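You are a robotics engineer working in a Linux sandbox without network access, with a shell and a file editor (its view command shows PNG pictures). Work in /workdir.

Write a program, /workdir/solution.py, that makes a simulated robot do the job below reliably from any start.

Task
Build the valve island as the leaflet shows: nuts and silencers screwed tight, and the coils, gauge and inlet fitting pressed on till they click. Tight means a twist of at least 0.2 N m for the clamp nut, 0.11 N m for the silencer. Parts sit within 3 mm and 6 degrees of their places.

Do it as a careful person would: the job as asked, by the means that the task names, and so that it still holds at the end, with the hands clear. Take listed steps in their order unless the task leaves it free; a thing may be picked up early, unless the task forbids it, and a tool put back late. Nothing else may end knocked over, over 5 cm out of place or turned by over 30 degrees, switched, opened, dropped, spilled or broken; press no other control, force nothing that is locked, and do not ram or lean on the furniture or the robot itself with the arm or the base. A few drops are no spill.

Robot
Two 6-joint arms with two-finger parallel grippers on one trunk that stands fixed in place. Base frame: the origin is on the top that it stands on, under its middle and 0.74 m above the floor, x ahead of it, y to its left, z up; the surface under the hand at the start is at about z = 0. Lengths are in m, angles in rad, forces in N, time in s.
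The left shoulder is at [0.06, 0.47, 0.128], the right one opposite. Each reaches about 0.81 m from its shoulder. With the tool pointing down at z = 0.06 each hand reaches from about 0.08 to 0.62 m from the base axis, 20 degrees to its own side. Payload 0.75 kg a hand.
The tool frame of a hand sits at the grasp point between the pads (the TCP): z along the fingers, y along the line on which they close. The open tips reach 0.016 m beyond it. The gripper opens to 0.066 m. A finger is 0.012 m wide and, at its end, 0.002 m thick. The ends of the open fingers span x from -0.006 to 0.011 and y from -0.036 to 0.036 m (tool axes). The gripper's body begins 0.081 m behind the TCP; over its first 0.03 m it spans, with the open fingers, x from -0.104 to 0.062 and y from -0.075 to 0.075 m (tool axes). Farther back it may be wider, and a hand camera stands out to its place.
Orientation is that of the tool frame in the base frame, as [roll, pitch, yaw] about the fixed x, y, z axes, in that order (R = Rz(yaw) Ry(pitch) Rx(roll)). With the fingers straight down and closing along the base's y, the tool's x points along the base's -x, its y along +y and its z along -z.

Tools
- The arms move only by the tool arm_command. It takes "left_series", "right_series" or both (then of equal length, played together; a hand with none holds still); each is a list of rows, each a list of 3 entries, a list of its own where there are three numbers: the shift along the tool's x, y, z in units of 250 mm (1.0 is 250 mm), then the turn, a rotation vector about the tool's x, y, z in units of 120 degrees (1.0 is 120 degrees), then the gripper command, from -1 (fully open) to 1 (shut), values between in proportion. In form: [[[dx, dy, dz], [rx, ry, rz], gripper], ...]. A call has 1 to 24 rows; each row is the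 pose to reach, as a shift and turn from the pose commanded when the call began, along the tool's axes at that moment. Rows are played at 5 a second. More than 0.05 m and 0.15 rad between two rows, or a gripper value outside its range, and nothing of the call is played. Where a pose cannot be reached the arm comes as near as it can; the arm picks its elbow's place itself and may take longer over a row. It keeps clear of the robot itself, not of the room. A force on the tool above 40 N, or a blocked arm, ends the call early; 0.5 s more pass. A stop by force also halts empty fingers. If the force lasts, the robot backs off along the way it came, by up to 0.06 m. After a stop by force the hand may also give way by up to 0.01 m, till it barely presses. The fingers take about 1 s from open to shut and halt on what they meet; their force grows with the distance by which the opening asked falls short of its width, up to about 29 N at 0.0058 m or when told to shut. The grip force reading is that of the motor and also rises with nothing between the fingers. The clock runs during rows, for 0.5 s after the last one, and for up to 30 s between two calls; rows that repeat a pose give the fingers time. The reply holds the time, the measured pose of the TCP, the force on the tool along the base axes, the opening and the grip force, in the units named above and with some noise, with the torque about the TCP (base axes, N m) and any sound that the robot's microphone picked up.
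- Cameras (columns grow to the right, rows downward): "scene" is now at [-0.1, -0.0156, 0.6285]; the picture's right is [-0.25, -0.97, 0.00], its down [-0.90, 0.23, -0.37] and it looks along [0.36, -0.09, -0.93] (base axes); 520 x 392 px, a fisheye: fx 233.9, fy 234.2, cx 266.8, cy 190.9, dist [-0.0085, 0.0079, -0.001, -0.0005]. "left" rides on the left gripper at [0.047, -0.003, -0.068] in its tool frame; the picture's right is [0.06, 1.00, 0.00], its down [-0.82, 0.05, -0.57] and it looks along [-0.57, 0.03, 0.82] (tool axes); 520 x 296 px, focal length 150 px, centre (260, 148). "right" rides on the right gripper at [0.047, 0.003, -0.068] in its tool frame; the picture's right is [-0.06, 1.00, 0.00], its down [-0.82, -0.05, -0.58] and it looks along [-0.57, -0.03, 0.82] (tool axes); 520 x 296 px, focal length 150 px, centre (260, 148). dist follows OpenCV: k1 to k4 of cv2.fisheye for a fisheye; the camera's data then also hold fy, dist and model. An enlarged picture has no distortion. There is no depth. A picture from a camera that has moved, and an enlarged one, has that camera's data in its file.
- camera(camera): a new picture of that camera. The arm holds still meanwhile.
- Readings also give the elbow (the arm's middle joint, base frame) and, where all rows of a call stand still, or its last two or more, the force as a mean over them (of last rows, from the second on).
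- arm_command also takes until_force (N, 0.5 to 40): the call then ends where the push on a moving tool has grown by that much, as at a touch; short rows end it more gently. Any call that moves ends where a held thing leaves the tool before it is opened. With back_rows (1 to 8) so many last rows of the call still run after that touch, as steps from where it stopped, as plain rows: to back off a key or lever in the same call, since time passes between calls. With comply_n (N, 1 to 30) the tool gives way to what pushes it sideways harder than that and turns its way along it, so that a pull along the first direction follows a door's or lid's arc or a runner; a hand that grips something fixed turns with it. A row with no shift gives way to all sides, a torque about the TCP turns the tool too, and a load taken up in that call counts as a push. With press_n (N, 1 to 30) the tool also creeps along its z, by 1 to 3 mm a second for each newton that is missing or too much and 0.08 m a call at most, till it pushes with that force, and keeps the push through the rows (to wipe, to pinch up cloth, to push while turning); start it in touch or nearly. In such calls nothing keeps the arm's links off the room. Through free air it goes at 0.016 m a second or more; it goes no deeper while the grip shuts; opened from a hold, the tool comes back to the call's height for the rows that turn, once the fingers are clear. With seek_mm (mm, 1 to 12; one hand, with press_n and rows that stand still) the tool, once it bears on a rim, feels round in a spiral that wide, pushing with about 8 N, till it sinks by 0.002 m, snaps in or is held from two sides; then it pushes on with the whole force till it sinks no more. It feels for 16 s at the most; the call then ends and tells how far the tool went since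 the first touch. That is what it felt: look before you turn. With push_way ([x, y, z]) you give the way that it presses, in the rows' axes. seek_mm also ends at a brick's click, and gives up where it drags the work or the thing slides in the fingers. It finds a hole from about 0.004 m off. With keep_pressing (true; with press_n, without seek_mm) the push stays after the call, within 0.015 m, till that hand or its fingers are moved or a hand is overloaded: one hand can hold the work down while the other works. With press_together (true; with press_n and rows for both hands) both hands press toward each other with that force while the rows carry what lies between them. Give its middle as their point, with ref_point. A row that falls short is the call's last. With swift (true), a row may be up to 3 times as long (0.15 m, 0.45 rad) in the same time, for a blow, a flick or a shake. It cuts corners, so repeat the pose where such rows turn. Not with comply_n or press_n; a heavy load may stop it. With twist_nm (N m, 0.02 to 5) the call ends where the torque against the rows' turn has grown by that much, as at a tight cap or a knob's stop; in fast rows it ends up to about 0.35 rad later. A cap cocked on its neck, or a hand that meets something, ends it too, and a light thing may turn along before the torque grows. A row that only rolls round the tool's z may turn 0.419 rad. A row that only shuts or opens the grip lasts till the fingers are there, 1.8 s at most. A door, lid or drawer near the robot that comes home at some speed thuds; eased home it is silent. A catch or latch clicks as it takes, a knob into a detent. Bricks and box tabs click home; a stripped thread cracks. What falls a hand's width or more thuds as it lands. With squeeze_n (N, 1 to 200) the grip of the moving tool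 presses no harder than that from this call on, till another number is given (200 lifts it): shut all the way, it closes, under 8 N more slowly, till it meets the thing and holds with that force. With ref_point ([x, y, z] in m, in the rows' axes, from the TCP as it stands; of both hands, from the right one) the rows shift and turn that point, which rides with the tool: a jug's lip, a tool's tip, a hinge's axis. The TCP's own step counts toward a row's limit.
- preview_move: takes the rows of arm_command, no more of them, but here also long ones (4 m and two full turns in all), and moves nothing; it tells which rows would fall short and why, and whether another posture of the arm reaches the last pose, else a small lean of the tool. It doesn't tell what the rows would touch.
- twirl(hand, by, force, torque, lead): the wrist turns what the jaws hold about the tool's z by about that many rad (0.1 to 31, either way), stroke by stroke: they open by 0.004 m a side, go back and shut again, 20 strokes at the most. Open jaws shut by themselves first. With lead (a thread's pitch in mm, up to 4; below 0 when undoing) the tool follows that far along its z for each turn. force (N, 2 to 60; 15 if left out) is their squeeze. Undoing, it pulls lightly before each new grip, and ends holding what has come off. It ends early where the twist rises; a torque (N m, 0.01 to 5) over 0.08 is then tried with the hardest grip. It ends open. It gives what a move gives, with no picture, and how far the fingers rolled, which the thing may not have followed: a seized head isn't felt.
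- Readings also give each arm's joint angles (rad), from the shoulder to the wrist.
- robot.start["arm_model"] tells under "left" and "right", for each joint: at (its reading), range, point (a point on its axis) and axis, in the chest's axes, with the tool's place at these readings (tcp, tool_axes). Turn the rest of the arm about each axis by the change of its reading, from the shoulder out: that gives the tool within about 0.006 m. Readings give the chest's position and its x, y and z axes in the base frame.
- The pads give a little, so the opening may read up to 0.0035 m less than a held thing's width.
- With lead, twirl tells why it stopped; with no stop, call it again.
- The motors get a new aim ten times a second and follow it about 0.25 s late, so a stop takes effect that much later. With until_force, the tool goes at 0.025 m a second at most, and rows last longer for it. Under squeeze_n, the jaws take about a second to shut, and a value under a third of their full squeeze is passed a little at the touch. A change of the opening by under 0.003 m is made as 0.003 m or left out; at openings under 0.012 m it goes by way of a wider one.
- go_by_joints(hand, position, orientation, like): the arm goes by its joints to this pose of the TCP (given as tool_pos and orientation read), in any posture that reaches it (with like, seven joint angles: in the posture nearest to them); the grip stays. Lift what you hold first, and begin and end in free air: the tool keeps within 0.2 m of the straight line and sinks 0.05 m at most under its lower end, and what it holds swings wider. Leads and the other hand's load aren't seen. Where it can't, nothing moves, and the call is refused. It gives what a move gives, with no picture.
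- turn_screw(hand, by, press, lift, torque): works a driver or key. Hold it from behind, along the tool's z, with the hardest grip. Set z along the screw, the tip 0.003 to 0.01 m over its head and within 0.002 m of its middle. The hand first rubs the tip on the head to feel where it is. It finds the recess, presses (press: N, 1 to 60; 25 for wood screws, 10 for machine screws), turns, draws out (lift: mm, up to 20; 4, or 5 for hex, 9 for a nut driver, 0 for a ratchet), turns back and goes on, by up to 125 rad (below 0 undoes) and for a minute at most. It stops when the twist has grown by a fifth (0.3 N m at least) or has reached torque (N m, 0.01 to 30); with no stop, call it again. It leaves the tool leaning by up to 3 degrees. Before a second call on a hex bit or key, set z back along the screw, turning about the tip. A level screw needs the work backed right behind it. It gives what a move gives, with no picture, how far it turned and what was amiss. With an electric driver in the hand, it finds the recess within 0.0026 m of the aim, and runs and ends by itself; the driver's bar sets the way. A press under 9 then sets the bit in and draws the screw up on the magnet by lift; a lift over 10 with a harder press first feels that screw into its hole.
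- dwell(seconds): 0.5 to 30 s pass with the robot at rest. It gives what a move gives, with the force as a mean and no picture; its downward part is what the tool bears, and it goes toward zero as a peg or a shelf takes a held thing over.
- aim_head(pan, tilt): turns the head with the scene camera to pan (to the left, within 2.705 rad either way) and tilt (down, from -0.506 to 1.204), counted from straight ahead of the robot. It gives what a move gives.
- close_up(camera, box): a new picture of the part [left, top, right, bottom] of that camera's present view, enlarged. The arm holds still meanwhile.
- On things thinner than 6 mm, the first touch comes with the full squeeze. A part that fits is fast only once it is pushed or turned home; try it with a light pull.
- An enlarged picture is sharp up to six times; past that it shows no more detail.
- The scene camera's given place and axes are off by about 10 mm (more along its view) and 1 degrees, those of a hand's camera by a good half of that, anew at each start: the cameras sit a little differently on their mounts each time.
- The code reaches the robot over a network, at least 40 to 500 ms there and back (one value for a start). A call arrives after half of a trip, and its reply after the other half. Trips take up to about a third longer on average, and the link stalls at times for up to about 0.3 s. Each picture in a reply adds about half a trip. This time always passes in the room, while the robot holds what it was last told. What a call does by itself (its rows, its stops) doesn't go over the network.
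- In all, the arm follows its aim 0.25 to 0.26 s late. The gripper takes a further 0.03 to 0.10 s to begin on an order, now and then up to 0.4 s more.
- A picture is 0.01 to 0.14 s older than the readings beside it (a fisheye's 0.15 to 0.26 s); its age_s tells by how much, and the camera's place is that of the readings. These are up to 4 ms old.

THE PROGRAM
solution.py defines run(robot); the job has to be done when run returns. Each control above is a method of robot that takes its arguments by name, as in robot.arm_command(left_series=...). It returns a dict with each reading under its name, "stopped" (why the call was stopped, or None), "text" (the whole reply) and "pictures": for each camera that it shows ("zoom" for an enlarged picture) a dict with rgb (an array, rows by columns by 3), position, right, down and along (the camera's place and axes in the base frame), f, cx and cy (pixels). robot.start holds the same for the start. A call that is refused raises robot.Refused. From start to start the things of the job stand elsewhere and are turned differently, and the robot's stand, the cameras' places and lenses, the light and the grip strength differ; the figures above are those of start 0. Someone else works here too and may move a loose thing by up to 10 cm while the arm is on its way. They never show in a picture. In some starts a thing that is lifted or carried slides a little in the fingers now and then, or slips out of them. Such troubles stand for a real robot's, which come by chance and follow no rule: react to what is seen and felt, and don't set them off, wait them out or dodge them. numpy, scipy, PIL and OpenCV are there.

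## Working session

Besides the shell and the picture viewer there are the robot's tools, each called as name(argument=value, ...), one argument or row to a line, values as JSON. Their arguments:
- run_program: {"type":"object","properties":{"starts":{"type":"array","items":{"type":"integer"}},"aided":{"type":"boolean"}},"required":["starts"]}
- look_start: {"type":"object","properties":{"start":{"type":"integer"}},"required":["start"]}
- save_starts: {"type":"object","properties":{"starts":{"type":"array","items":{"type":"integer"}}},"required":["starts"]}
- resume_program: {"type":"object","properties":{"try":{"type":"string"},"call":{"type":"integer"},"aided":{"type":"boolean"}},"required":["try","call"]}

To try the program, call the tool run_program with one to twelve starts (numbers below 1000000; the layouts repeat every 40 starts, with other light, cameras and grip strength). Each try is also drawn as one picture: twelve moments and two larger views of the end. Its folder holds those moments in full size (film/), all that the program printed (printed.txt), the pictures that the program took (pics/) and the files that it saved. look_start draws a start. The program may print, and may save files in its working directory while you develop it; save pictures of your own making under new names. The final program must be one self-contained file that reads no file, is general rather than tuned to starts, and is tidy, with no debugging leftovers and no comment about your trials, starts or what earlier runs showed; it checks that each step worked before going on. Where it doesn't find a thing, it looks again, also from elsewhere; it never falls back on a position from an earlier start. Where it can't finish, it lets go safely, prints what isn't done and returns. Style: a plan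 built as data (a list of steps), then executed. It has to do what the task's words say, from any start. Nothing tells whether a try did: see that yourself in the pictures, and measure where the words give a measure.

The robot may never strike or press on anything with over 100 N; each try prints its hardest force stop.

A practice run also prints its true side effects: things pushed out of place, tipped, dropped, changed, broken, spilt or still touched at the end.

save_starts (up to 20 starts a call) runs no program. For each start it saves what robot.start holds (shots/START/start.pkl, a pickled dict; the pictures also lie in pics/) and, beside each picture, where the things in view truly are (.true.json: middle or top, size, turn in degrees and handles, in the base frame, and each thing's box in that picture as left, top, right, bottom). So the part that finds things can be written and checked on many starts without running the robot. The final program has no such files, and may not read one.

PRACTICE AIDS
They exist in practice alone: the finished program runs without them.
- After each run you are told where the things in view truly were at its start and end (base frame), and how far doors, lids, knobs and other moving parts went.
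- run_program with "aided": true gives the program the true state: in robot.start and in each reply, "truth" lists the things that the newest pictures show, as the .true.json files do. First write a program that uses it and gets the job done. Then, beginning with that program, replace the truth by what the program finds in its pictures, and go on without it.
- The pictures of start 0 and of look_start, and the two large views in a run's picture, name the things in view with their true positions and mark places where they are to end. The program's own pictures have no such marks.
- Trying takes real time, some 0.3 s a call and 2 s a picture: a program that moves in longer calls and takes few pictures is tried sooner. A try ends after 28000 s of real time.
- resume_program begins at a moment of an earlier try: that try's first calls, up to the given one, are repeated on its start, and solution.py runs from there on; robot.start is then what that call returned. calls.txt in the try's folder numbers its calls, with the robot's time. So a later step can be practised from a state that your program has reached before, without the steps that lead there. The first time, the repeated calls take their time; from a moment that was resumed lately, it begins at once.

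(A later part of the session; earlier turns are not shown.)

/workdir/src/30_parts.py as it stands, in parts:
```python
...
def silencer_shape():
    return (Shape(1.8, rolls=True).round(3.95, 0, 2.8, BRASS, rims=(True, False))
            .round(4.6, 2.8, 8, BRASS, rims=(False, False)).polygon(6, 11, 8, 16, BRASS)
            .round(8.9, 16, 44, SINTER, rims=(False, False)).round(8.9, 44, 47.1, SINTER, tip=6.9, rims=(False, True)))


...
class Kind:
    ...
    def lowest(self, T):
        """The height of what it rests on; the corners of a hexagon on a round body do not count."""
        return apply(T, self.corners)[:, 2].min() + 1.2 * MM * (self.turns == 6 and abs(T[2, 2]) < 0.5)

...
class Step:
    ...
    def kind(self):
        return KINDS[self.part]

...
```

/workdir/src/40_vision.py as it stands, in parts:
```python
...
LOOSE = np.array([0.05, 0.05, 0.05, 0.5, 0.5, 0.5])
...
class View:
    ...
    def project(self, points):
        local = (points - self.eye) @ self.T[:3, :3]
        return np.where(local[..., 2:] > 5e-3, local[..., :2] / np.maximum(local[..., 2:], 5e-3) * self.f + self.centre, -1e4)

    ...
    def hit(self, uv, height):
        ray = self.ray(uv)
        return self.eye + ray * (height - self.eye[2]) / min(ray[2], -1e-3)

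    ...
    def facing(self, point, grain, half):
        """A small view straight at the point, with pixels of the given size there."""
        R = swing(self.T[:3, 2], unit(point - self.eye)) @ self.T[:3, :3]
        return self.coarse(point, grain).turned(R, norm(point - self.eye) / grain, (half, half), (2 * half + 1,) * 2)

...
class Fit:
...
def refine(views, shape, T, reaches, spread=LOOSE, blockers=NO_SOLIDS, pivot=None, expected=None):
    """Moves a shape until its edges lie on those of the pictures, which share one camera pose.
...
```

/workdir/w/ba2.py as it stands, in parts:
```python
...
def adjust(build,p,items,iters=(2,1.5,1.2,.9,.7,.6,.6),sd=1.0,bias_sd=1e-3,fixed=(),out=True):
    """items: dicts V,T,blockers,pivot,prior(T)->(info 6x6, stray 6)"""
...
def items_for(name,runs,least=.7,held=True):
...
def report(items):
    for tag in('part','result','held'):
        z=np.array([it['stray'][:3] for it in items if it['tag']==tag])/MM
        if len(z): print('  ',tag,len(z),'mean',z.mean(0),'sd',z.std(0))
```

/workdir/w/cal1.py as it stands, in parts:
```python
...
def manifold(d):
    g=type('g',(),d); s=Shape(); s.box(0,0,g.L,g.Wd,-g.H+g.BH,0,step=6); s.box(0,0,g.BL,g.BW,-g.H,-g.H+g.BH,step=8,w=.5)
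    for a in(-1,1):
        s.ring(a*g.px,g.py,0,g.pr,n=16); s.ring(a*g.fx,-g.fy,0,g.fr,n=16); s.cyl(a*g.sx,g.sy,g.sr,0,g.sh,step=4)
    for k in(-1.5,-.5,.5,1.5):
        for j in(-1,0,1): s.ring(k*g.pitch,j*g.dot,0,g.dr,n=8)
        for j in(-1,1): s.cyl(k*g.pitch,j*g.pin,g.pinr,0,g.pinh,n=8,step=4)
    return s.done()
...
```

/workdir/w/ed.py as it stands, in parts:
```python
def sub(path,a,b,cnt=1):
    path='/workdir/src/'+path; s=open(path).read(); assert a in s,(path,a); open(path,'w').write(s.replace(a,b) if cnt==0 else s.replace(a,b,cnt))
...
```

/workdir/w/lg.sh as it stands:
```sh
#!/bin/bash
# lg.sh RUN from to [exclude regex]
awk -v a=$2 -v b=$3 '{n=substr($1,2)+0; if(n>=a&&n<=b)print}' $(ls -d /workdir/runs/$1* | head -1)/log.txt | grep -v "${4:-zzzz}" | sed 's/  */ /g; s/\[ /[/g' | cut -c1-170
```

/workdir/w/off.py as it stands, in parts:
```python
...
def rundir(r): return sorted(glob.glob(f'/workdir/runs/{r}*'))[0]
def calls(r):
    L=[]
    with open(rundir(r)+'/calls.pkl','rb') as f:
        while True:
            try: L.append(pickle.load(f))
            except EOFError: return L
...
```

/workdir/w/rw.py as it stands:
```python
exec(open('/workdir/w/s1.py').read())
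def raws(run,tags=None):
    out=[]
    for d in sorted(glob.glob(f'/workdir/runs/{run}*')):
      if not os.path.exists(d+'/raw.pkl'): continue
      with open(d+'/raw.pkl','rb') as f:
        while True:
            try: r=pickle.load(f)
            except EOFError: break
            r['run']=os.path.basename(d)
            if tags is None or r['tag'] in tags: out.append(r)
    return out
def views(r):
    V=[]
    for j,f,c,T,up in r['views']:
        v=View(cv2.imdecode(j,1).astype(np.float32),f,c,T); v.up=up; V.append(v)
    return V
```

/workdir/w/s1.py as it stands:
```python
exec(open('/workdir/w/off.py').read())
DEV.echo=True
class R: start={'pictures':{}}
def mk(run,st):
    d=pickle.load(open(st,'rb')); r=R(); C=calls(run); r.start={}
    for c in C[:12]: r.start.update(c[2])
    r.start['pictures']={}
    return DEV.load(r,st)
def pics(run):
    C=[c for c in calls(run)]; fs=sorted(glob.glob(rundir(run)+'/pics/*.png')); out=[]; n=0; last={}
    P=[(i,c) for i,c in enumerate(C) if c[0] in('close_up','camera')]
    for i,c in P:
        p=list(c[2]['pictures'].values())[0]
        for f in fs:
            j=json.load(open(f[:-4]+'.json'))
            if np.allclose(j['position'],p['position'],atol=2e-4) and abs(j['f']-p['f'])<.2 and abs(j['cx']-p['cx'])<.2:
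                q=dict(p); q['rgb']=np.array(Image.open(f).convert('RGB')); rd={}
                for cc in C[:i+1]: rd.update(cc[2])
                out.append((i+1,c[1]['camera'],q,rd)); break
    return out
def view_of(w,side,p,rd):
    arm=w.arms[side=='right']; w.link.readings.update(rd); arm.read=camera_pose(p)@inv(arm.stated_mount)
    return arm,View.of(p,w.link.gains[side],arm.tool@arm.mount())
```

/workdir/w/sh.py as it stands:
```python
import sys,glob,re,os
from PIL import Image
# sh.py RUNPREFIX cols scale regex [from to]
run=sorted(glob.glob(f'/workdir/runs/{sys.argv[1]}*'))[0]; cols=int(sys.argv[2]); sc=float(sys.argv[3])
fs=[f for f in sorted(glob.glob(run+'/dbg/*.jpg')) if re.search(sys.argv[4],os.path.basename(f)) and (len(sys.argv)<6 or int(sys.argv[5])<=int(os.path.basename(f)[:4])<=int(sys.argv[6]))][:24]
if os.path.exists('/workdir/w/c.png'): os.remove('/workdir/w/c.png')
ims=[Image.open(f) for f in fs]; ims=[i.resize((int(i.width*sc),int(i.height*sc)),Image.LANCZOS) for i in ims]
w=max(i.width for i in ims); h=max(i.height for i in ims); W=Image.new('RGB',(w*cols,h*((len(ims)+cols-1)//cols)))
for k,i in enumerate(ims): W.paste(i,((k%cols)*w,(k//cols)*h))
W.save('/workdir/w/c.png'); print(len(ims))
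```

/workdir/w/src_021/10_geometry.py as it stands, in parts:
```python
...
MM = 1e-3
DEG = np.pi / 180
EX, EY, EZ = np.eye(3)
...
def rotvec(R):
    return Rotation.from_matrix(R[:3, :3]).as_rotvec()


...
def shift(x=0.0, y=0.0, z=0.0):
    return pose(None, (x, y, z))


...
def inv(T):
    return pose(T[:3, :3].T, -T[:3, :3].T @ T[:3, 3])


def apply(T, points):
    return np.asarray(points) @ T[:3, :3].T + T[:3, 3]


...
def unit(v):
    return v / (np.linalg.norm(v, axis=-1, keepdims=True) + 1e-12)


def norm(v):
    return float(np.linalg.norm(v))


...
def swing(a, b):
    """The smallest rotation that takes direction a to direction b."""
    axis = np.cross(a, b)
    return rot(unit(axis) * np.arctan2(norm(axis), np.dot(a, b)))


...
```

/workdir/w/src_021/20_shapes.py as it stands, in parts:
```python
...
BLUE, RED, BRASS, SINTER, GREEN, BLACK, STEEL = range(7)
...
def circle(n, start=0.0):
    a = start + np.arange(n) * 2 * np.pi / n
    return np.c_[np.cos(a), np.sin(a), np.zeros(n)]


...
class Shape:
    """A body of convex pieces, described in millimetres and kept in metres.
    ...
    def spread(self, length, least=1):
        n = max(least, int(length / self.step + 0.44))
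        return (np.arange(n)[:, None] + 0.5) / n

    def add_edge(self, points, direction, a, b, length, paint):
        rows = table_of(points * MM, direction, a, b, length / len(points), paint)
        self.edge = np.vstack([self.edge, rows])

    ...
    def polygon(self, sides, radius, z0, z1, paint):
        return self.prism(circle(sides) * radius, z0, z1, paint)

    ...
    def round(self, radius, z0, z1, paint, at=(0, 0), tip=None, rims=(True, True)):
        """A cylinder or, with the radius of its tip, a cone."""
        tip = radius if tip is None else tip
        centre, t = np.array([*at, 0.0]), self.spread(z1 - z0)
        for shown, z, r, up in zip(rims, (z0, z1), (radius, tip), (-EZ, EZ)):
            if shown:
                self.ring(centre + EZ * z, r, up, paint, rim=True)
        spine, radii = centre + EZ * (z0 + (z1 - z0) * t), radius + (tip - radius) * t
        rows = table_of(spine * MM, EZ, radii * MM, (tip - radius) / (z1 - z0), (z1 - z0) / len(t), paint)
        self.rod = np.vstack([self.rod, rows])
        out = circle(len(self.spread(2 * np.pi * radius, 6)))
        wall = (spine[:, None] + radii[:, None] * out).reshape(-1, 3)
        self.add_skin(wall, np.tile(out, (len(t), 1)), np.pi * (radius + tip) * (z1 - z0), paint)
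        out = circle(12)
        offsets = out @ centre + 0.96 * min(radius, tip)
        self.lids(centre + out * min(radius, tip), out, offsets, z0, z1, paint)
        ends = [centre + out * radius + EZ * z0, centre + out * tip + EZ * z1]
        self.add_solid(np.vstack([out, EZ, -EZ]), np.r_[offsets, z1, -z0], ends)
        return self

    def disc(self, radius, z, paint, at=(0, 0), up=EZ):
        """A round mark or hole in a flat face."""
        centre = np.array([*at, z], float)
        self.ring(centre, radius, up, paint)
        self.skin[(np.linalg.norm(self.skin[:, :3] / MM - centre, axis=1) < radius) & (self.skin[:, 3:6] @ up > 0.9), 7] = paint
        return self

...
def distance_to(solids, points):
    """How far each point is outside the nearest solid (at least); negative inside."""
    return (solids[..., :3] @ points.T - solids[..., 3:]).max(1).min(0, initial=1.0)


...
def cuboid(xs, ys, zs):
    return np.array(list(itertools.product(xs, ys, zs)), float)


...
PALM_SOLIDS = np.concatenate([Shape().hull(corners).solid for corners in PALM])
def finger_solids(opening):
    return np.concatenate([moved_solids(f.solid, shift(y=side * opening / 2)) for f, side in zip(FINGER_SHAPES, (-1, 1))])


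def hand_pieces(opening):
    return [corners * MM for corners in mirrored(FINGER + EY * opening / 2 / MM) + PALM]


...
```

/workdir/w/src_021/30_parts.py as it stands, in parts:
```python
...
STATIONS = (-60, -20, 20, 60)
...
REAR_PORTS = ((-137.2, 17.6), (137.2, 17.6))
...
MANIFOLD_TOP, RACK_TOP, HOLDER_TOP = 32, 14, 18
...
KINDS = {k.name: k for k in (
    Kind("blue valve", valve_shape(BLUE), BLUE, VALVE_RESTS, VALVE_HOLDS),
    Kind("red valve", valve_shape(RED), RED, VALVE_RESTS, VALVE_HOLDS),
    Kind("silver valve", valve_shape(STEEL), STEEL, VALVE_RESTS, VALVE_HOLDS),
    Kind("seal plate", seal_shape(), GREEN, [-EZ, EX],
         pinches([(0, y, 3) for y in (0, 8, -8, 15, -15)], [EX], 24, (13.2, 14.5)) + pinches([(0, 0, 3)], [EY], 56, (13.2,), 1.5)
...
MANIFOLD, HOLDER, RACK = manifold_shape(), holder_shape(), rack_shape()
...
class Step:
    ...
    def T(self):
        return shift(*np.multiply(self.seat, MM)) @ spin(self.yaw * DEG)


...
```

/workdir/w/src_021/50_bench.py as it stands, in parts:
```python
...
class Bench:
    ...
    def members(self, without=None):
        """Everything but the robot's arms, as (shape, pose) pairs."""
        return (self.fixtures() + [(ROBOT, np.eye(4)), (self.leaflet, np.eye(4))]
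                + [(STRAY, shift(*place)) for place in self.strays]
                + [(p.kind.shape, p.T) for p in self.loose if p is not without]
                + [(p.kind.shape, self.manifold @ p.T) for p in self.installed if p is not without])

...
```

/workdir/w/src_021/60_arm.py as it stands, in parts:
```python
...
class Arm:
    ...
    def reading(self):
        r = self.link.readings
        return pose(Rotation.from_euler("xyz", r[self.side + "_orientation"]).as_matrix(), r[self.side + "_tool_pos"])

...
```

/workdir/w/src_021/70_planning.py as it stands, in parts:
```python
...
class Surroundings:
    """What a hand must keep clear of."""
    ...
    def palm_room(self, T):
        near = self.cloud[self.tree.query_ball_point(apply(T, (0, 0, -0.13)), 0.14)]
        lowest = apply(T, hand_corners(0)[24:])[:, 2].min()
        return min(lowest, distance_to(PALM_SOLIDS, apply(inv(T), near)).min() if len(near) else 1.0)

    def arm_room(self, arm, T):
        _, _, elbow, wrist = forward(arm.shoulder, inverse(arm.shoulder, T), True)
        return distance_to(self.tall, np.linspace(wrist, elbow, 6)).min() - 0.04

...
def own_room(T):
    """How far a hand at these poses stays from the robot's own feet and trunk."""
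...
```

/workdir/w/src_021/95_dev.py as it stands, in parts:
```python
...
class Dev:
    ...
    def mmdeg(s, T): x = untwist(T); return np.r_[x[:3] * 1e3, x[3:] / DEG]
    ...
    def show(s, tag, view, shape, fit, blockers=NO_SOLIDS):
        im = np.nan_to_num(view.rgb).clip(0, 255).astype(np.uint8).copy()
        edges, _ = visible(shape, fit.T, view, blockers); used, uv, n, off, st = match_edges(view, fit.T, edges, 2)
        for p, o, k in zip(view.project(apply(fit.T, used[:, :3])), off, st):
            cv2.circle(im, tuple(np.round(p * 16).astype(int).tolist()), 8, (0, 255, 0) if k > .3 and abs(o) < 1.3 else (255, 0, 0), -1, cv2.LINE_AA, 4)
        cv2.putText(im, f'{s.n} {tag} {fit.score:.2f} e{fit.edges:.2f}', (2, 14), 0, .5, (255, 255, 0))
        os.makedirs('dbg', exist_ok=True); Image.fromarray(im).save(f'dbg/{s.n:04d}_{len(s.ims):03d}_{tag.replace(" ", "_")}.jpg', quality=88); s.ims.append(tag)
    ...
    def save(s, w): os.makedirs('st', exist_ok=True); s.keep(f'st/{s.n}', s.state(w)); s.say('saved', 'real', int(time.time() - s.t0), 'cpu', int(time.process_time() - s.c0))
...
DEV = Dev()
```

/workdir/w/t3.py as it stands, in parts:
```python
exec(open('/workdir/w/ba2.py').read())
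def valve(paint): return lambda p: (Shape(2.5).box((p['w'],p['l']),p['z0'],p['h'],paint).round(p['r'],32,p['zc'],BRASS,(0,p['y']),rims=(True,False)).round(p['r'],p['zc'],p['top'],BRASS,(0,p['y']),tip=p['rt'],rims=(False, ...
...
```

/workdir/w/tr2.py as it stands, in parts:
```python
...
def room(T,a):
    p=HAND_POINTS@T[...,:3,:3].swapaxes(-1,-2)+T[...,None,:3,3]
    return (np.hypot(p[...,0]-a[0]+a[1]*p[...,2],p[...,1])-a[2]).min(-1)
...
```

```bash
cd /workdir; export OMP_NUM_THREADS=1 OPENBLAS_NUM_THREADS=1; cat > w/room.py <<'E'
exec(open('/workdir/w/rw.py').read())
def at(run,n):
    d=rundir(run); st=max((int(f[:-4]) for f in os.listdir(d+'/st') if int(f[:-4])<=n)); w=mk(run,f'{d}/st/{st}.pkl')
    for c in calls(run)[:n]: w.link.readings.update(c[2])
    for a in w.arms: a.read=a.reading()
    return w
def rooms(run,n,side):
    w=at(run,n); a=w.arms[side=='right']; T=a.tool; S=Surroundings(w.bench)
    print(run,n,'tool',T[:3,3]/MM,'z',T[:3,2],'x',T[:3,0],'q',a.joints,'F',a.force,'open',a.opening/MM)
    print('  own',own_room(a.read)/MM,'palm',S.palm_room(T)/MM,'arm',S.arm_room(a,T)/MM)
    names=['manifold','holder','rack','robot','leaflet']+['stray']*len(w.bench.strays)+[p.kind.name for p in w.bench.loose]+['I:'+p.kind.name for p in w.bench.installed]
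    for nm,(s,U) in zip(names,w.bench.members()):
        if not len(s.cloud): continue
        P=apply(inv(T)@U,s.cloud); f=distance_to(finger_solids(a.opening),P); p=distance_to(PALM_SOLIDS,P)
        if min(f.min(),p.min())<.02: print('   ',nm,'finger',round(f.min()/MM,1),P[f.argmin()]/MM,'palm',round(p.min()/MM,1),P[p.argmin()]/MM)
    print('   lowest per piece',[round(apply(T,c)[:,2].min()/MM,1) for c in hand_pieces(a.opening)])
if __name__=='__main__' and len(sys.argv)>1:
    for k in range(1,len(sys.argv),3): rooms(sys.argv[k],int(sys.argv[k+1]),sys.argv[k+2])
E
python3 w/room.py 021_start0 563 right 021_start3 150 right 021_start22 64 left; python3 w/sh.py 021_start0 3 1 'held' 550 566
```

```text
021_start0 563 tool [ 319.3  -216.12   47.77] z [-0.26 -0.01 -0.96] x [-0.96 -0.01  0.26] q [0.68 0.3  1.81 0.23 1.26 0.57] F [-4.3 -7.9 34.5] open 23.2
  own 198.1966259545105 palm 33.427794715192974 arm 142.84552779096413
    manifold finger 0.3 [ -1.66 -13.1   15.92] palm 33.4 [ 37.19 -31.4  -36.57]
    I:seal plate finger 9.8 [-14.69  28.5    5.8 ] palm 75.2 [-16.04  51.39   5.24]
   lowest per piece [np.float64(32.4), np.float64(32.2), np.float64(115.8), np.float64(134.8), np.float64(121.8), np.float64(116.7)]
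021_start3 150 tool [ 257.3  -586.76   20.88] z [-0.49  0.12 -0.86] x [-0.84  0.2   0.51] q [-0.45  0.19  2.18 -0.08  1.31 -0.16] F [-1.3  0.7 29.4] open 23.4
  own 88.06546793718765 palm 35.68426822417495 arm 117.76798913016422
    holder finger 4.9 [-10.72  26.72  -2.76] palm 55.6 [-30.64  34.39 -14.47]
    silencer finger -2.7 [ 3.61 15.13  5.59] palm 71.0 [-4.32 11.58  1.01]
   lowest per piece [np.float64(6.6), np.float64(6.7), np.float64(75.0), np.float64(89.0), np.float64(93.8), np.float64(54.0)]
021_start22 64 tool [157.03  87.68  17.57] z [-0.37 -0.63 -0.68] x [ 0.35  0.59 -0.73] q [-0.98  0.26  2.27 -1.38  0.73  2.22] F [-3.5 10.9 15.9] open 35.4
  own 109.95833620081378 palm 13.629437638312075 arm 101.79604212070159
    manifold finger 33.8 [ 45.67  80.51 -69.02] palm 13.6 [ 41.63  86.25 -64.7 ]
   lowest per piece [np.float64(0.3), np.float64(0.4), np.float64(50.4), np.float64(60.4), np.float64(18.8), np.float64(107.8)]
3
```

View /workdir/w/c.png

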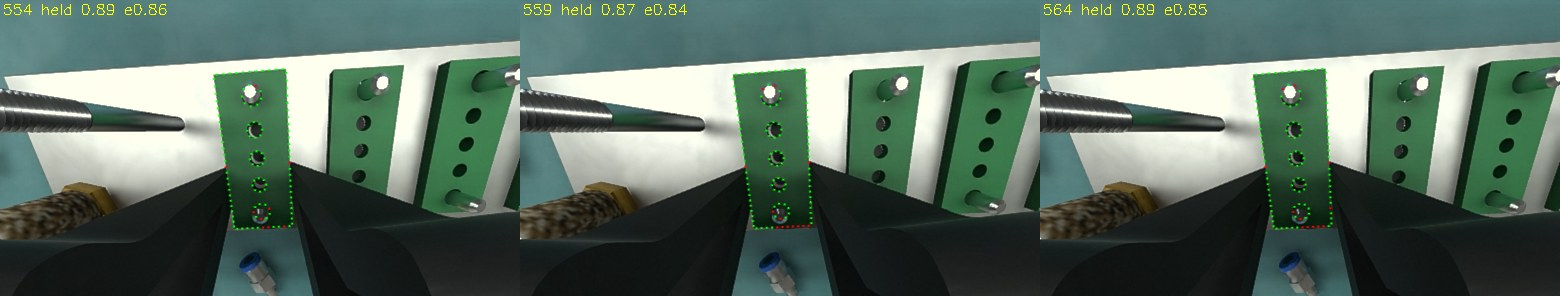

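```bash
cd /workdir; export OMP_NUM_THREADS=1 OPENBLAS_NUM_THREADS=1; cat > w/t1.py <<'E'
exec(open('/workdir/w/rw.py').read())
ims=[]
for n in (148,153,155,157):
  for f in glob.glob(f'/workdir/runs/021_start3/dbg/{n:04d}_*silencer*'): ims.append(np.array(Image.open(f)))
ims=ims[:2]
r=[r for r in raws('021_start7',['island']) if r['n']==83][0]; v=views(r)[0]
P=apply(r['T'],np.array([[x,y,10] for x in STATIONS for y in(-21,21)])*MM); p=P[np.argmin(np.linalg.norm(P-v.eye,axis=1))]
f=v.facing(p,0.15*MM,148); im=np.nan_to_num(f.rgb*1.3).clip(0,255).astype(np.uint8)[:296,:296].copy()
for z in (-10,6,8,10): cv2.circle(im,tuple(np.round(f.project(p+EZ*z*MM)).astype(int).tolist()),1,(255,0,0),-1)
Image.fromarray(np.hstack(ims+[im])).save('/workdir/w/c.png')
E
python3 w/t1.py; w/lg.sh 021_start3 151 166 "island|held" | cut -c1-140 | head -9
```

```text
[151 351s] > arm_command {} stopped in row 4 (right hand): the force on the tool passed its limit at 47 N (the readings are from after the s
[151 351s] SETBACK the right arm was stopped: stopped in row 4 (right hand): the force on the tool passed its limit at 47 N (the readings ar
[152 353s] hop silencer right cost 18.86 legs 3 slant 90.0 checked 103 [217.52 -575.64 9.98 -37.01 88.66 -57.3 ] -> [96.5 0. 9.53 -46.57 80.
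[154 359s] part silencer 0.84 [-1.18 -0.58 -1.66] low -1.61
[154 359s] hop silencer right cost 18.86 legs 3 slant 90.0 checked 99 [216.34 -576.18 10.08 -37.4 88.98 -57.49] -> [96.5 0. 9.53 -46.85 80.8
[156 366s] at grasp [-1.07 0.76 -0.32 0.05 -0.01 0.24]
[157 367s] gripped 16.5 18.0 31.8
[161 376s] held 0.73 [1.02 -0.42 -0.87] [0.84 -0.03 0.61]
[162 379s] lowered to -2.5 [-0.52 -0.4 0.04 -0.11 0.23 0.26] [0.7, 1.7, 7.5]
```

View /workdir/w/c.png

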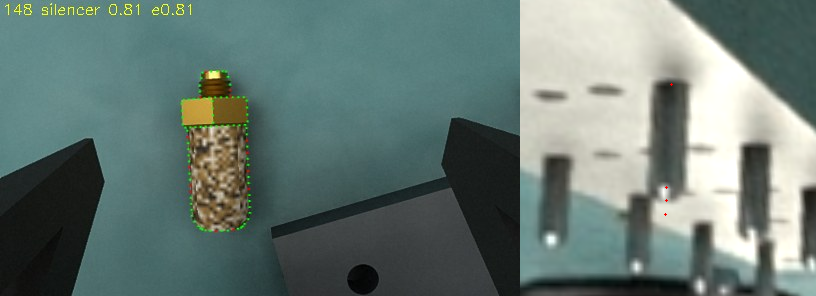

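```bash
cd /workdir; export OMP_NUM_THREADS=1 OPENBLAS_NUM_THREADS=1; cat > w/t1.py <<'E'
exec(open('/workdir/w/rw.py').read())
kind=KINDS['silencer']
for run,ns in(('021_start29',(89,92,94,105,108,121,124)),('021_start7',(89,92,99,102,112,115)),('021_start0',(76,79,92,95,106,109)),('021_start3',(72,75,85,88)),('021_start22',(90,93,101)),('021_start2',range(60,100))):
  R=raws(run,['held','island']); print(run)
  for h,i in zip(R,R[1:]):
    if h['tag']=='held' and i['tag']=='island' and h['n'] in ns:
        vh,vi=views(h)[0],views(i)[0]; piv=apply(inv(h['T']),EZ*.008)
        f=refine([vh],kind.shape,h['T'],(2.5,1.8,1.2,.8,.5,.4),[4*MM,1*MM,4*MM,2*DEG,6*DEG,4*DEG],h['blockers'].astype(float),piv)
        piv=i['pivot']; g=refine([vi],MANIFOLD,i['T'],(3,2.2,1.4,.9,.6),[.003]*3+[.5*DEG]*3,i['blockers'].astype(float),piv,i['prior'])
        P=vi.T@inv(vh.T)@f.T; o=inv(g.T)@P; port=min(REAR_PORTS,key=lambda p:abs(p[0]*MM-o[0,3]))
        e=o[:3,3]/MM-(*port,-8)
        if e[2]<13: print('  ',h['n'],'tip',e,'tilt',o[:2,2]/DEG,round(f.score,2),round(g.edges,2),int(g.seen),'sight',unit(apply(inv(g.T),vi.eye)-o[:3,3]))
E
python3 w/t1.py
```

```text
021_start29
   89 tip [ 0.09  0.74 10.4 ] tilt [ 0.6 -0. ] 0.68 0.99 116 sight [0.18 0.21 0.96]
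   92 tip [ 0.18  0.64 10.33] tilt [0.58 0.03] 0.7 0.99 116 sight [0.19 0.22 0.96]
   94 tip [ 0.12  0.75 10.68] tilt [ 0.65 -0.01] 0.64 0.97 124 sight [0.16 0.22 0.96]
   105 tip [ 0.06  0.75 10.53] tilt [ 0.63 -0.07] 0.66 0.97 124 sight [0.16 0.22 0.96]
   108 tip [-0.15  0.87 10.85] tilt [ 0.69 -0.1 ] 0.69 0.95 128 sight [0.17 0.22 0.96]
   121 tip [ 0.08  0.6  10.46] tilt [0.57 0.13] 0.64 0.95 132 sight [0.16 0.21 0.97]
   124 tip [ 0.02  0.76 10.63] tilt [ 0.73 -0.05] 0.66 0.94 136 sight [0.17 0.22 0.96]
021_start7
   89 tip [-0.41 -0.29  7.28] tilt [0.4  0.21] 0.66 0.72 1065 sight [-0.7   0.66  0.27]
   92 tip [ 0.12 -0.1   7.31] tilt [ 2.91 -2.44] 0.7 0.72 1065 sight [-0.7   0.66  0.26]
   99 tip [-0.02  0.17  7.7 ] tilt [ 0.85 -0.96] 0.69 0.75 1012 sight [-0.76  0.61  0.24]
   102 tip [-0.16  0.34  7.67] tilt [ 0.96 -1.17] 0.72 0.74 1018 sight [-0.75  0.61  0.24]
   112 tip [-0.32  0.38  7.6 ] tilt [ 1.18 -1.32] 0.69 0.74 1019 sight [-0.74  0.62  0.27]
   115 tip [0.04 0.03 7.71] tilt [ 0.69 -0.65] 0.73 0.75 962 sight [-0.77  0.59  0.25]
021_start0
   76 tip [-0.08 -0.03  9.9 ] tilt [ 0.   -0.51] 0.7 0.95 200 sight [-0.05 -0.2   0.98]
   79 tip [0.03 0.07 9.87] tilt [-0.   -0.53] 0.64 0.93 176 sight [-0.03 -0.2   0.98]
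   92 tip [-0.26  0.19  9.94] tilt [-0.38 -0.92] 0.62 0.95 188 sight [-0.04 -0.18  0.98]
   95 tip [ 0.38 -0.09 10.63] tilt [ 0.04 -0.93] 0.68 0.95 188 sight [-0.02 -0.19  0.98]
   106 tip [-0.45 -0.69 12.55] tilt [0.36 0.35] 0.67 0.95 200 sight [ 0.02 -0.12  0.99]
021_start3
   72 tip [0.42 0.81 5.51] tilt [-1.01 -3.62] 0.66 0.9 175 sight [-0.07 -0.24  0.97]
   75 tip [0.89 1.9  4.1 ] tilt [-2.09 -4.01] 0.68 0.93 165 sight [-0.08 -0.24  0.97]
   85 tip [-0.23  0.73  8.51] tilt [ 1.71 -0.79] 0.71 0.94 180 sight [-0.04 -0.18  0.98]
   88 tip [ 0.03  0.58 10.07] tilt [-0.09 -1.14] 0.65 0.94 170 sight [-0.06 -0.19  0.98]
021_start22
   90 tip [0.17 0.01 8.35] tilt [-0.1  -0.41] 0.71 0.92 75 sight [ 0.03 -0.42  0.91]
   93 tip [0.21 0.03 8.06] tilt [-0.32 -0.35] 0.69 0.94 70 sight [ 0.05 -0.44  0.9 ]
   101 tip [0.13 1.76 9.9 ] tilt [ 0.08 -9.1 ] 0.66 0.94 79 sight [ 0.03 -0.51  0.86]
021_start2
   64 tip [-0.16  0.23 10.08] tilt [ 1.15 -0.55] 0.65 0.92 157 sight [ 0.02 -0.18  0.98]
   67 tip [0.27 0.13 9.87] tilt [-1.58 -1.42] 0.67 0.92 157 sight [-0.02 -0.22  0.98]
   71 tip [0.07 0.12 9.31] tilt [ 0.01 -1.  ] 0.65 0.91 149 sight [ 0.02 -0.2   0.98]
   77 tip [-0.26  0.05 10.01] tilt [ 0.51 -1.14] 0.64 0.92 153 sight [ 0.02 -0.19  0.98]
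   80 tip [-0.12  0.28  9.98] tilt [ 0.2  -1.33] 0.63 0.89 177 sight [ 0.01 -0.17  0.98]
   88 tip [-0.61 -0.45 12.16] tilt [ 0.38 -0.95] 0.62 0.94 177 sight [ 0.02 -0.14  0.99]
   94 tip [-0.14  0.02  9.59] tilt [ 0.28 -0.73] 0.66 0.94 177 sight [ 0.   -0.14  0.99]
   97 tip [-0.36  0.25  9.71] tilt [ 0.54 -1.01] 0.66 0.9 185 sight [-0.01 -0.18  0.98]
   85 tip [0.46 0.42 7.97] tilt [-0.7   2.24] 0.69 0.91 76 sight [ 0.04 -0.4   0.92]
   90 tip [0.17 0.01 8.35] tilt [-0.1  -0.41] 0.71 0.92 75 sight [ 0.03 -0.42  0.91]
   93 tip [0.21 0.03 8.06] tilt [-0.32 -0.35] 0.69 0.94 70 sight [ 0.05 -0.44  0.9 ]
   97 tip [-0.93 -0.65  6.37] tilt [-1.39  7.22] 0.65 0.91 93 sight [ 0.02 -0.36  0.93]
   83 tip [ 0.06  0.63 10.37] tilt [ 0.62 -0.  ] 0.72 0.99 134 sight [0.18 0.21 0.96]
   89 tip [ 0.09  0.74 10.4 ] tilt [ 0.6 -0. ] 0.68 0.99 116 sight [0.18 0.21 0.96]
   92 tip [ 0.18  0.64 10.33] tilt [0.58 0.03] 0.7 0.99 116 sight [0.19 0.22 0.96]
   94 tip [ 0.12  0.75 10.68] tilt [ 0.65 -0.01] 0.64 0.97 124 sight [0.16 0.22 0.96]
   99 tip [ 0.16  0.65 10.59] tilt [0.44 0.13] 0.66 0.98 128 sight [0.16 0.21 0.96]
```

```bash
cd /workdir; export OMP_NUM_THREADS=1 OPENBLAS_NUM_THREADS=1; cat > w/t1.py <<'E'
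exec(open('/workdir/w/rw.py').read())
R=raws('021',['held','island','part']); ims=[]
for p,h,i in zip(R,R[1:],R[2:]):
    if p['tag']=='part' and h['tag']=='held' and h['kind']=='silencer':
        kind=KINDS[h['kind']]; vh=views(h)[0]; piv=apply(inv(h['prior']),EZ*.008)
        f=refine([vh],kind.shape,h['prior'],(2.5,1.8,1.2,.8,.5,.4),[4*MM,1*MM,4*MM,2*DEG,6*DEG,4*DEG],h['blockers'].astype(float),piv)
        d=apply(f.T,piv)-apply(h['prior'],piv); s=unit(vh.eye-apply(f.T,piv))
        out=f"{h['run'][4:]} {h['n']} slant {np.arccos(-h['prior'][2,2])/DEG:.0f} axis.sight {s@f.T[:3,2]:.2f} held toward cam {d@s/MM:.1f} across {norm(d-s*(d@s))/MM:.1f} tilt {rotvec(swing(h['prior'][:3,2],f.T[:3,2]))/DEG} sc {f.score:.2f} low {kind.lowest(p['T'])/MM:.1f}"
        if i['tag']=='island' and i['seen' if 'seen' in i else 'edges']>.5:
            vi=views(i)[0]; g=refine([vi],MANIFOLD,i['T'],(3,2.2,1.4,.9,.6),[.003]*3+[.5*DEG]*3,i['blockers'].astype(float),i['pivot'],i['prior'])
            out+=f" | isl {(apply(g.T,i['pivot'])-apply(i['prior'],i['pivot']))/MM} {int(g.seen)}"
        print(out)
        if s@f.T[:3,2]>.9 and len(ims)<3:
            DEV.show('x',vh,kind.shape,f,h['blockers'].astype(float)); im=Image.open(sorted(glob.glob('dbg/*'),key=os.path.getmtime)[-1]); c=vh.project(apply(f.T,kind.centre)); ims.append(np.array(im.crop((c[0]-70,c[1]-70,c[0]+70,c[1]+70)).resize((490,490),Image.BICUBIC)))
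Image.fromarray(np.hstack(ims)).save('/workdir/w/c.png')
E
cd w; python3 t1.py; rm -rf dbg
```

```text
start0 49 slant 120 axis.sight -0.00 held toward cam 0.9 across 0.6 tilt [ 0.08 -0.46 -0.14] sc 0.75 low 0.5
start0 64 slant 45 axis.sight 0.97 held toward cam 0.5 across 1.3 tilt [0.26 0.24 0.26] sc 0.68 low -0.7 | isl [-2.03  0.67  0.1 ] 178
start0 293 slant 60 axis.sight -0.02 held toward cam 0.5 across 0.3 tilt [ 0.14  0.82 -0.23] sc 0.62 low -0.2 | isl [-2.39 -2.2  -0.49] 1214
start2 50 slant 45 axis.sight 0.98 held toward cam 4.1 across 0.5 tilt [ 0.33 -4.08  0.33] sc 0.68 low -3.0
start22 49 slant 120 axis.sight -0.89 held toward cam 0.9 across 1.4 tilt [-0.36  0.46 -0.63] sc 0.69 low 1.3
start22 77 slant 60 axis.sight 0.90 held toward cam 0.6 across 2.4 tilt [-0.23  0.66 -0.39] sc 0.63 low -0.3
start22 135 slant 45 axis.sight 0.97 held toward cam 0.6 across 0.6 tilt [0.2  0.16 0.19] sc 0.66 low -0.6
start29 74 slant 45 axis.sight 0.97 held toward cam 1.5 across 2.1 tilt [-0.08 -1.64 -0.08] sc 0.65 low -2.4
start29 212 slant 45 axis.sight 0.97 held toward cam -0.9 across 0.6 tilt [-0.25  0.2  -0.25] sc 0.67 low -1.0 | isl [-2.1  -2.22 -0.75] 171
start3 48 slant 105 axis.sight 0.38 held toward cam -1.5 across 0.3 tilt [ 0.22  1.61 -0.83] sc 0.73 low 0.4
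start3 64 slant 60 axis.sight 0.95 held toward cam 0.1 across 1.0 tilt [0.   4.36 0.03] sc 0.67 low -0.4 | isl [-2.12  0.2   0.84] 217
start3 161 slant 90 axis.sight -0.60 held toward cam 1.2 across 0.5 tilt [0.   0.21 0.57] sc 0.70 low -1.6
start3 177 slant 45 axis.sight 0.99 held toward cam -0.1 across 0.4 tilt [-0.44 -0.89 -0.44] sc 0.70 low 0.2 | isl [ 0.51 -0.76 -0.28] 188
start7 51 slant 60 axis.sight 0.89 held toward cam -0.8 across 1.4 tilt [-0.07  0.06 -0.12] sc 0.74 low -1.0
start7 83 slant 60 axis.sight -0.03 held toward cam 0.1 across 1.0 tilt [ 0.08  0.91 -0.15] sc 0.63 low 2.5 | isl [-4.3  -0.15 -3.28] 1326
start7 138 slant 45 axis.sight 0.97 held toward cam 1.3 across 0.6 tilt [-0.06  0.28 -0.06] sc 0.69 low 0.8 | isl [-3.03 -0.22 -3.53] 198
```

View /workdir/w/c.png

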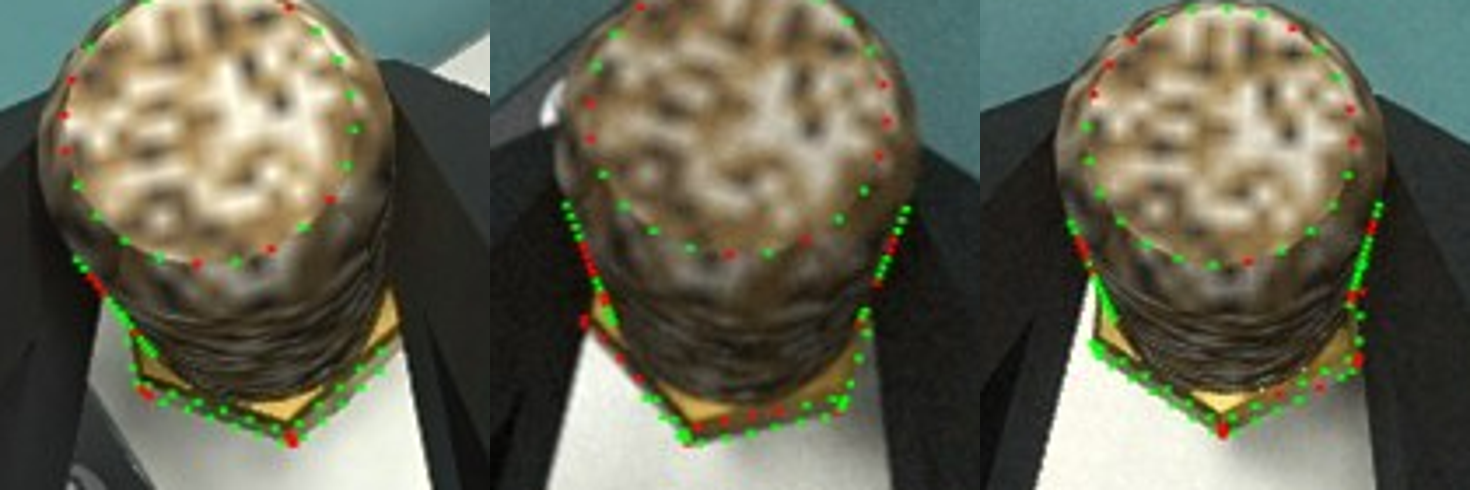

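```bash
cd /workdir; export OMP_NUM_THREADS=1 OPENBLAS_NUM_THREADS=1; python3 - <<'E'
exec(open('/workdir/w/ed.py').read())
f='20_shapes.py'
sub(f,'''        spine, radii = centre''','''        if tip < radius and not rims[0]:
            out = circle(len(self.spread(2 * np.pi * radius, 8)))
            slope = unit(out + EZ * (radius - tip) / (z1 - z0))
            self.add_edge(centre + EZ * z0 + out * radius, np.cross(EZ, out), slope, out, 2 * np.pi * radius, paint)
        spine, radii = centre''')
f='30_parts.py'
sub(f,'''.round(8.9, 44, 47.1, SINTER, tip=6.9, rims=(False, True)))''','''.round(8.9, 44, 47.1, SINTER, tip=6.9, rims=(False, True))
            .disc(9.02, 16, SINTER))''')
E
cat > w/t2.py <<'E'
exec(open('/workdir/w/ba2.py').read())
def sil(p): return (Shape(1.8,rolls=True).round(p['rt'],0,p['zt'],BRASS,rims=(True,False)).round(p['rth'],p['zt']+.5,p['h0'],BRASS,rims=(False,False)).polygon(6,p['R'],p['h0'],p['h1'],BRASS)
   .round(p['r'],p['h1'],p['zc'],SINTER,rims=(False,False)).round(p['r2'],p['zc'],p['top'],SINTER,tip=p['rtop'],rims=(False,True)).disc(p['rd'],p['h1'],SINTER))
I=items_for('silencer',['02'],.64)
p=adjust(sil,dict(rt=3.95,zt=2.8,rth=4.6,h0=8,h1=16,R=11,r=8.9,r2=8.9,rd=9.02,zc=44,top=47.1,rtop=6.9),I,fixed=('zt',)); report(I)
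E
cat > w/t1.py <<'E'
exec(open('/workdir/w/rw.py').read())
kind=KINDS['silencer']
for run,ns in(('021_start29',(89,94,108,124)),('021_start0',(76,79,92,95,106,109)),('021_start3',(72,75,85,88)),('021_start22',(90,93,101)),('021_start7',(89,92,99))):
  R=raws(run,['held','island']); print(run)
  for h,i in zip(R,R[1:]):
    if h['tag']=='held' and i['tag']=='island' and h['n'] in ns:
        vh,vi=views(h)[0],views(i)[0]; piv=apply(inv(h['T']),EZ*.008)
        f=refine([vh],kind.shape,h['T'],(2.5,1.8,1.2,.8,.5,.4),[4*MM,1*MM,4*MM,2*DEG,6*DEG,4*DEG],h['blockers'].astype(float),piv)
        piv=i['pivot']; g=refine([vi],MANIFOLD,i['T'],(3,2.2,1.4,.9,.6),[.003]*3+[.5*DEG]*3,i['blockers'].astype(float),piv,i['prior'])
        P=vi.T@inv(vh.T)@f.T; o=inv(g.T)@P; port=min(REAR_PORTS,key=lambda p:abs(p[0]*MM-o[0,3]))
        e=o[:3,3]/MM-(*port,-8)
        if e[2]<13: print('  ',h['n'],'tip',e,'tilt',o[:2,2]/DEG,round(f.score,2),'isl dz',round((apply(g.T,piv)-apply(i['prior'],piv))[2]/MM,1))
E
python3 w/t2.py > w/o1.txt 2>&1 & python3 w/t1.py > w/o2.txt 2>&1; wait; cat w/o1.txt w/o2.txt
```

```text
192 views; rt 3.95->3.92(0.03) zt 2.8->2.80(0.00) rth 4.6->4.58(0.03) h0 8->8.03(0.03) h1 16->15.97(0.04) R 11->10.96(0.02) r 8.9->8.90(0.02) r2 8.9->8.89(0.02) rd 9.02->8.85(0.02) zc 44->43.74(0.09) top 47.1->47.27(0.09) rtop 6.9->6.93(0.02) bias -0.0
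   part 31 mean [ 0.01 -0.06 -0.8 ] sd [0.23 0.35 0.99]
   result 6 mean [0.24 0.05 0.19] sd [0.2  0.61 0.11]
   held 155 mean [-0.06  0.01 -0.01] sd [0.75 0.15 0.92]
021_start29
   89 tip [-0.04  0.67 10.02] tilt [ 0.64 -0.04] 0.66 isl dz -2.5
   94 tip [ 0.18  0.41 10.09] tilt [0.38 0.26] 0.65 isl dz -2.3
   108 tip [-0.23  0.63 10.28] tilt [ 0.59 -0.05] 0.68 isl dz -2.4
   124 tip [-0.05  0.54 10.27] tilt [0.7  0.17] 0.64 isl dz -2.4
021_start0
   76 tip [-0.07  0.08  9.52] tilt [ 0.05 -0.53] 0.67 isl dz -0.1
   79 tip [-0.05  0.38  7.53] tilt [ 0.04 -0.32] 0.64 isl dz -0.1
   92 tip [-0.34  0.4   9.38] tilt [-0.26 -0.99] 0.62 isl dz -0.0
   95 tip [ 0.32  0.26 10.29] tilt [ 0.07 -1.3 ] 0.66 isl dz -0.5
   106 tip [ 0.03 -0.25 10.08] tilt [ 1.14 -0.21] 0.61 isl dz -0.0
   109 tip [-0.43 -0.08 10.3 ] tilt [ 1.35 -1.56] 0.61 isl dz -0.0
021_start3
   72 tip [0.32 0.64 6.07] tilt [-0.62 -3.01] 0.62 isl dz 0.4
   75 tip [1.06 2.15 8.65] tilt [-2.9  -5.15] 0.64 isl dz 0.7
   85 tip [-0.33  0.56 10.14] tilt [ 2.04 -0.49] 0.7 isl dz 0.6
   88 tip [-0.13  0.47  7.68] tilt [ 0.35 -0.6 ] 0.68 isl dz 0.5
021_start22
   90 tip [0.07 0.3  7.82] tilt [ 0.06 -0.32] 0.69 isl dz 0.5
   93 tip [0.18 0.19 7.99] tilt [-0.29 -0.46] 0.7 isl dz 0.6
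   101 tip [0.07 1.94 9.79] tilt [ 0.16 -9.15] 0.67 isl dz 0.6
021_start7
   89 tip [-0.16 -0.51  7.2 ] tilt [-0.79  1.27] 0.65 isl dz -3.2
   92 tip [ 0.12 -0.1   7.31] tilt [ 2.91 -2.44] 0.69 isl dz -3.3
   99 tip [-0.02  0.16  7.7 ] tilt [ 0.78 -0.9 ] 0.69 isl dz -3.3
```

```bash
cd /workdir; export OMP_NUM_THREADS=1 OPENBLAS_NUM_THREADS=1; cat > w/t1.py <<'E'
exec(open('/workdir/w/rw.py').read())
import shutil; shutil.rmtree('dbg',ignore_errors=True)
for run in('021_start29','021_start3'):
  R=raws(run)
  for i,p,r in zip(R,R[1:],R[2:]):
    if r['tag']=='result' and r['kind']=='clamp bar':
        kind=KINDS[r['kind']]; seat=i['T']@r['seat']; V=views(p); B=p['blockers'].astype(float)
        f=refine(V[:1],kind.shape,seat,(2.5,1.8,1.2,.8,.6),[1.5*MM]*3+[1.5*DEG]*3,B,kind.centre); print(f.score,f.edges,DEV.mmdeg(inv(seat)@f.T),DEV.mmdeg(inv(seat)@p['prior'])); DEV.show('x',V[0],kind.shape,f,B)
        DEV.show('y',V[0],kind.shape,Fit(p['T'],p['score']),B)
ims=[np.array(Image.open(f)) for f in sorted(glob.glob('dbg/*'))]
Image.fromarray(np.hstack(ims[:3])).save('/workdir/w/c.png')
E
cd w; python3 t1.py
```

```text
0.794143154197072 0.761195617837002 [-0.29  0.14  1.69 -0.11  0.58  0.32] [   0.08   -0.25    1.47   -0.87    3.14 -179.88]
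0.8115391537241949 0.8546413766761444 [-0.42 -0.81  0.69  0.03  0.17  0.02] [ 1.41 -0.85  0.86  0.21  0.47  0.08]
```

View /workdir/w/c.png

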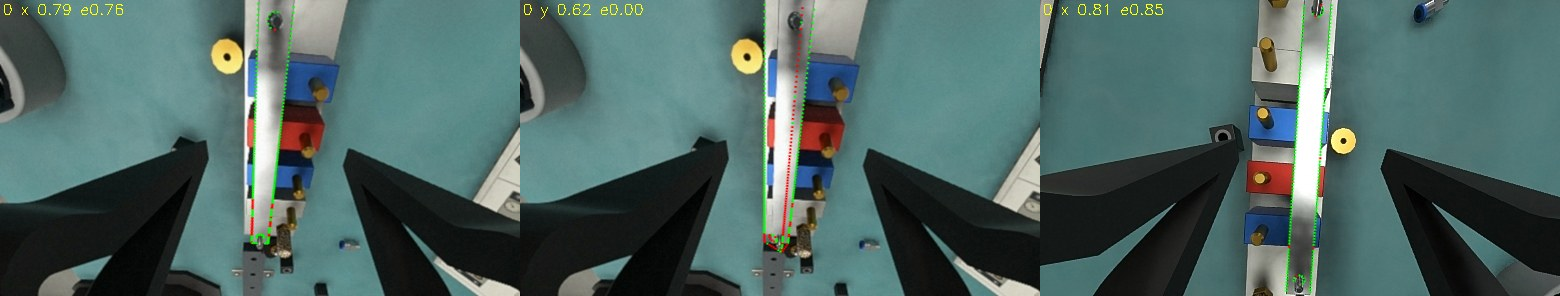

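```bash
cd /workdir; export OMP_NUM_THREADS=1 OPENBLAS_NUM_THREADS=1; cat > w/t1.py <<'E'
exec(open('/workdir/w/rw.py').read())
out={}
for r in raws('021',['study']):
    if r['edges']<.72: continue
    v=views(r)[0]; B=r['blockers'].astype(float); M=refine([v],MANIFOLD,r['T'],(3,2,1.3,1),LOOSE,B,np.zeros(3)).T
    for name,shape,side,top in(("holder",HOLDER,1,HOLDER_TOP),("rack",RACK,-1,RACK_TOP)):
        G=M@shift(side*.315,-.02,(top-MANIFOLD_TOP)*MM)
        f=refine([v],shape,G,(8,6,4,3,2,1.3),[.01,.01,.001,.005,.005,.03],B,np.zeros(3))
        if f.edges>.55 and f.seen>400: out.setdefault((r['run'],name),[]).append(DEV.mmdeg(inv(G)@f.T)[[0,1,2,5]])
for k,v in out.items(): print(k,len(v),np.median(v,0),np.std(v,0))
exec(open('/workdir/w/room.py').read().split("if __name__")[0].split('\n',1)[1])
w=at('021_start3',148); r=[r for r in raws('021_start3',['part']) if r['n']==148][0]; v=views(r)[0]
H=w.bench.manifold@w.bench.holder; C=apply(H,cuboid((-.098,.098),(-.0182,.0182),(0,))); c=C[np.argmin(np.linalg.norm(C-r['T'][:3,3],axis=1))]
print('model corner',c/MM,'seen',v.hit((274,236),.018)/MM)
E
cd w; python3 t1.py
```

```text
('021_start0', 'holder') 4 [ 1.78  0.29  2.03 -0.08] [0.89 0.27 1.56 0.2 ]
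('021_start2', 'holder') 3 [1.98 0.25 3.87 0.12] [0.47 0.25 1.84 0.09]
('021_start22', 'holder') 3 [1.6  0.03 3.26 0.14] [0.39 0.17 1.43 0.12]
('021_start29', 'holder') 2 [1.7  0.15 1.38 0.07] [1.05 0.2  1.09 0.06]
('021_start3', 'holder') 5 [1.42 0.37 1.22 0.08] [0.86 0.35 1.28 0.09]
('021_start7', 'holder') 3 [2.79 0.52 1.46 0.09] [0.76 0.35 0.69 0.07]
model corner [ 271.93 -563.29   17.95] seen [ 268.69 -572.28   18.  ]
```

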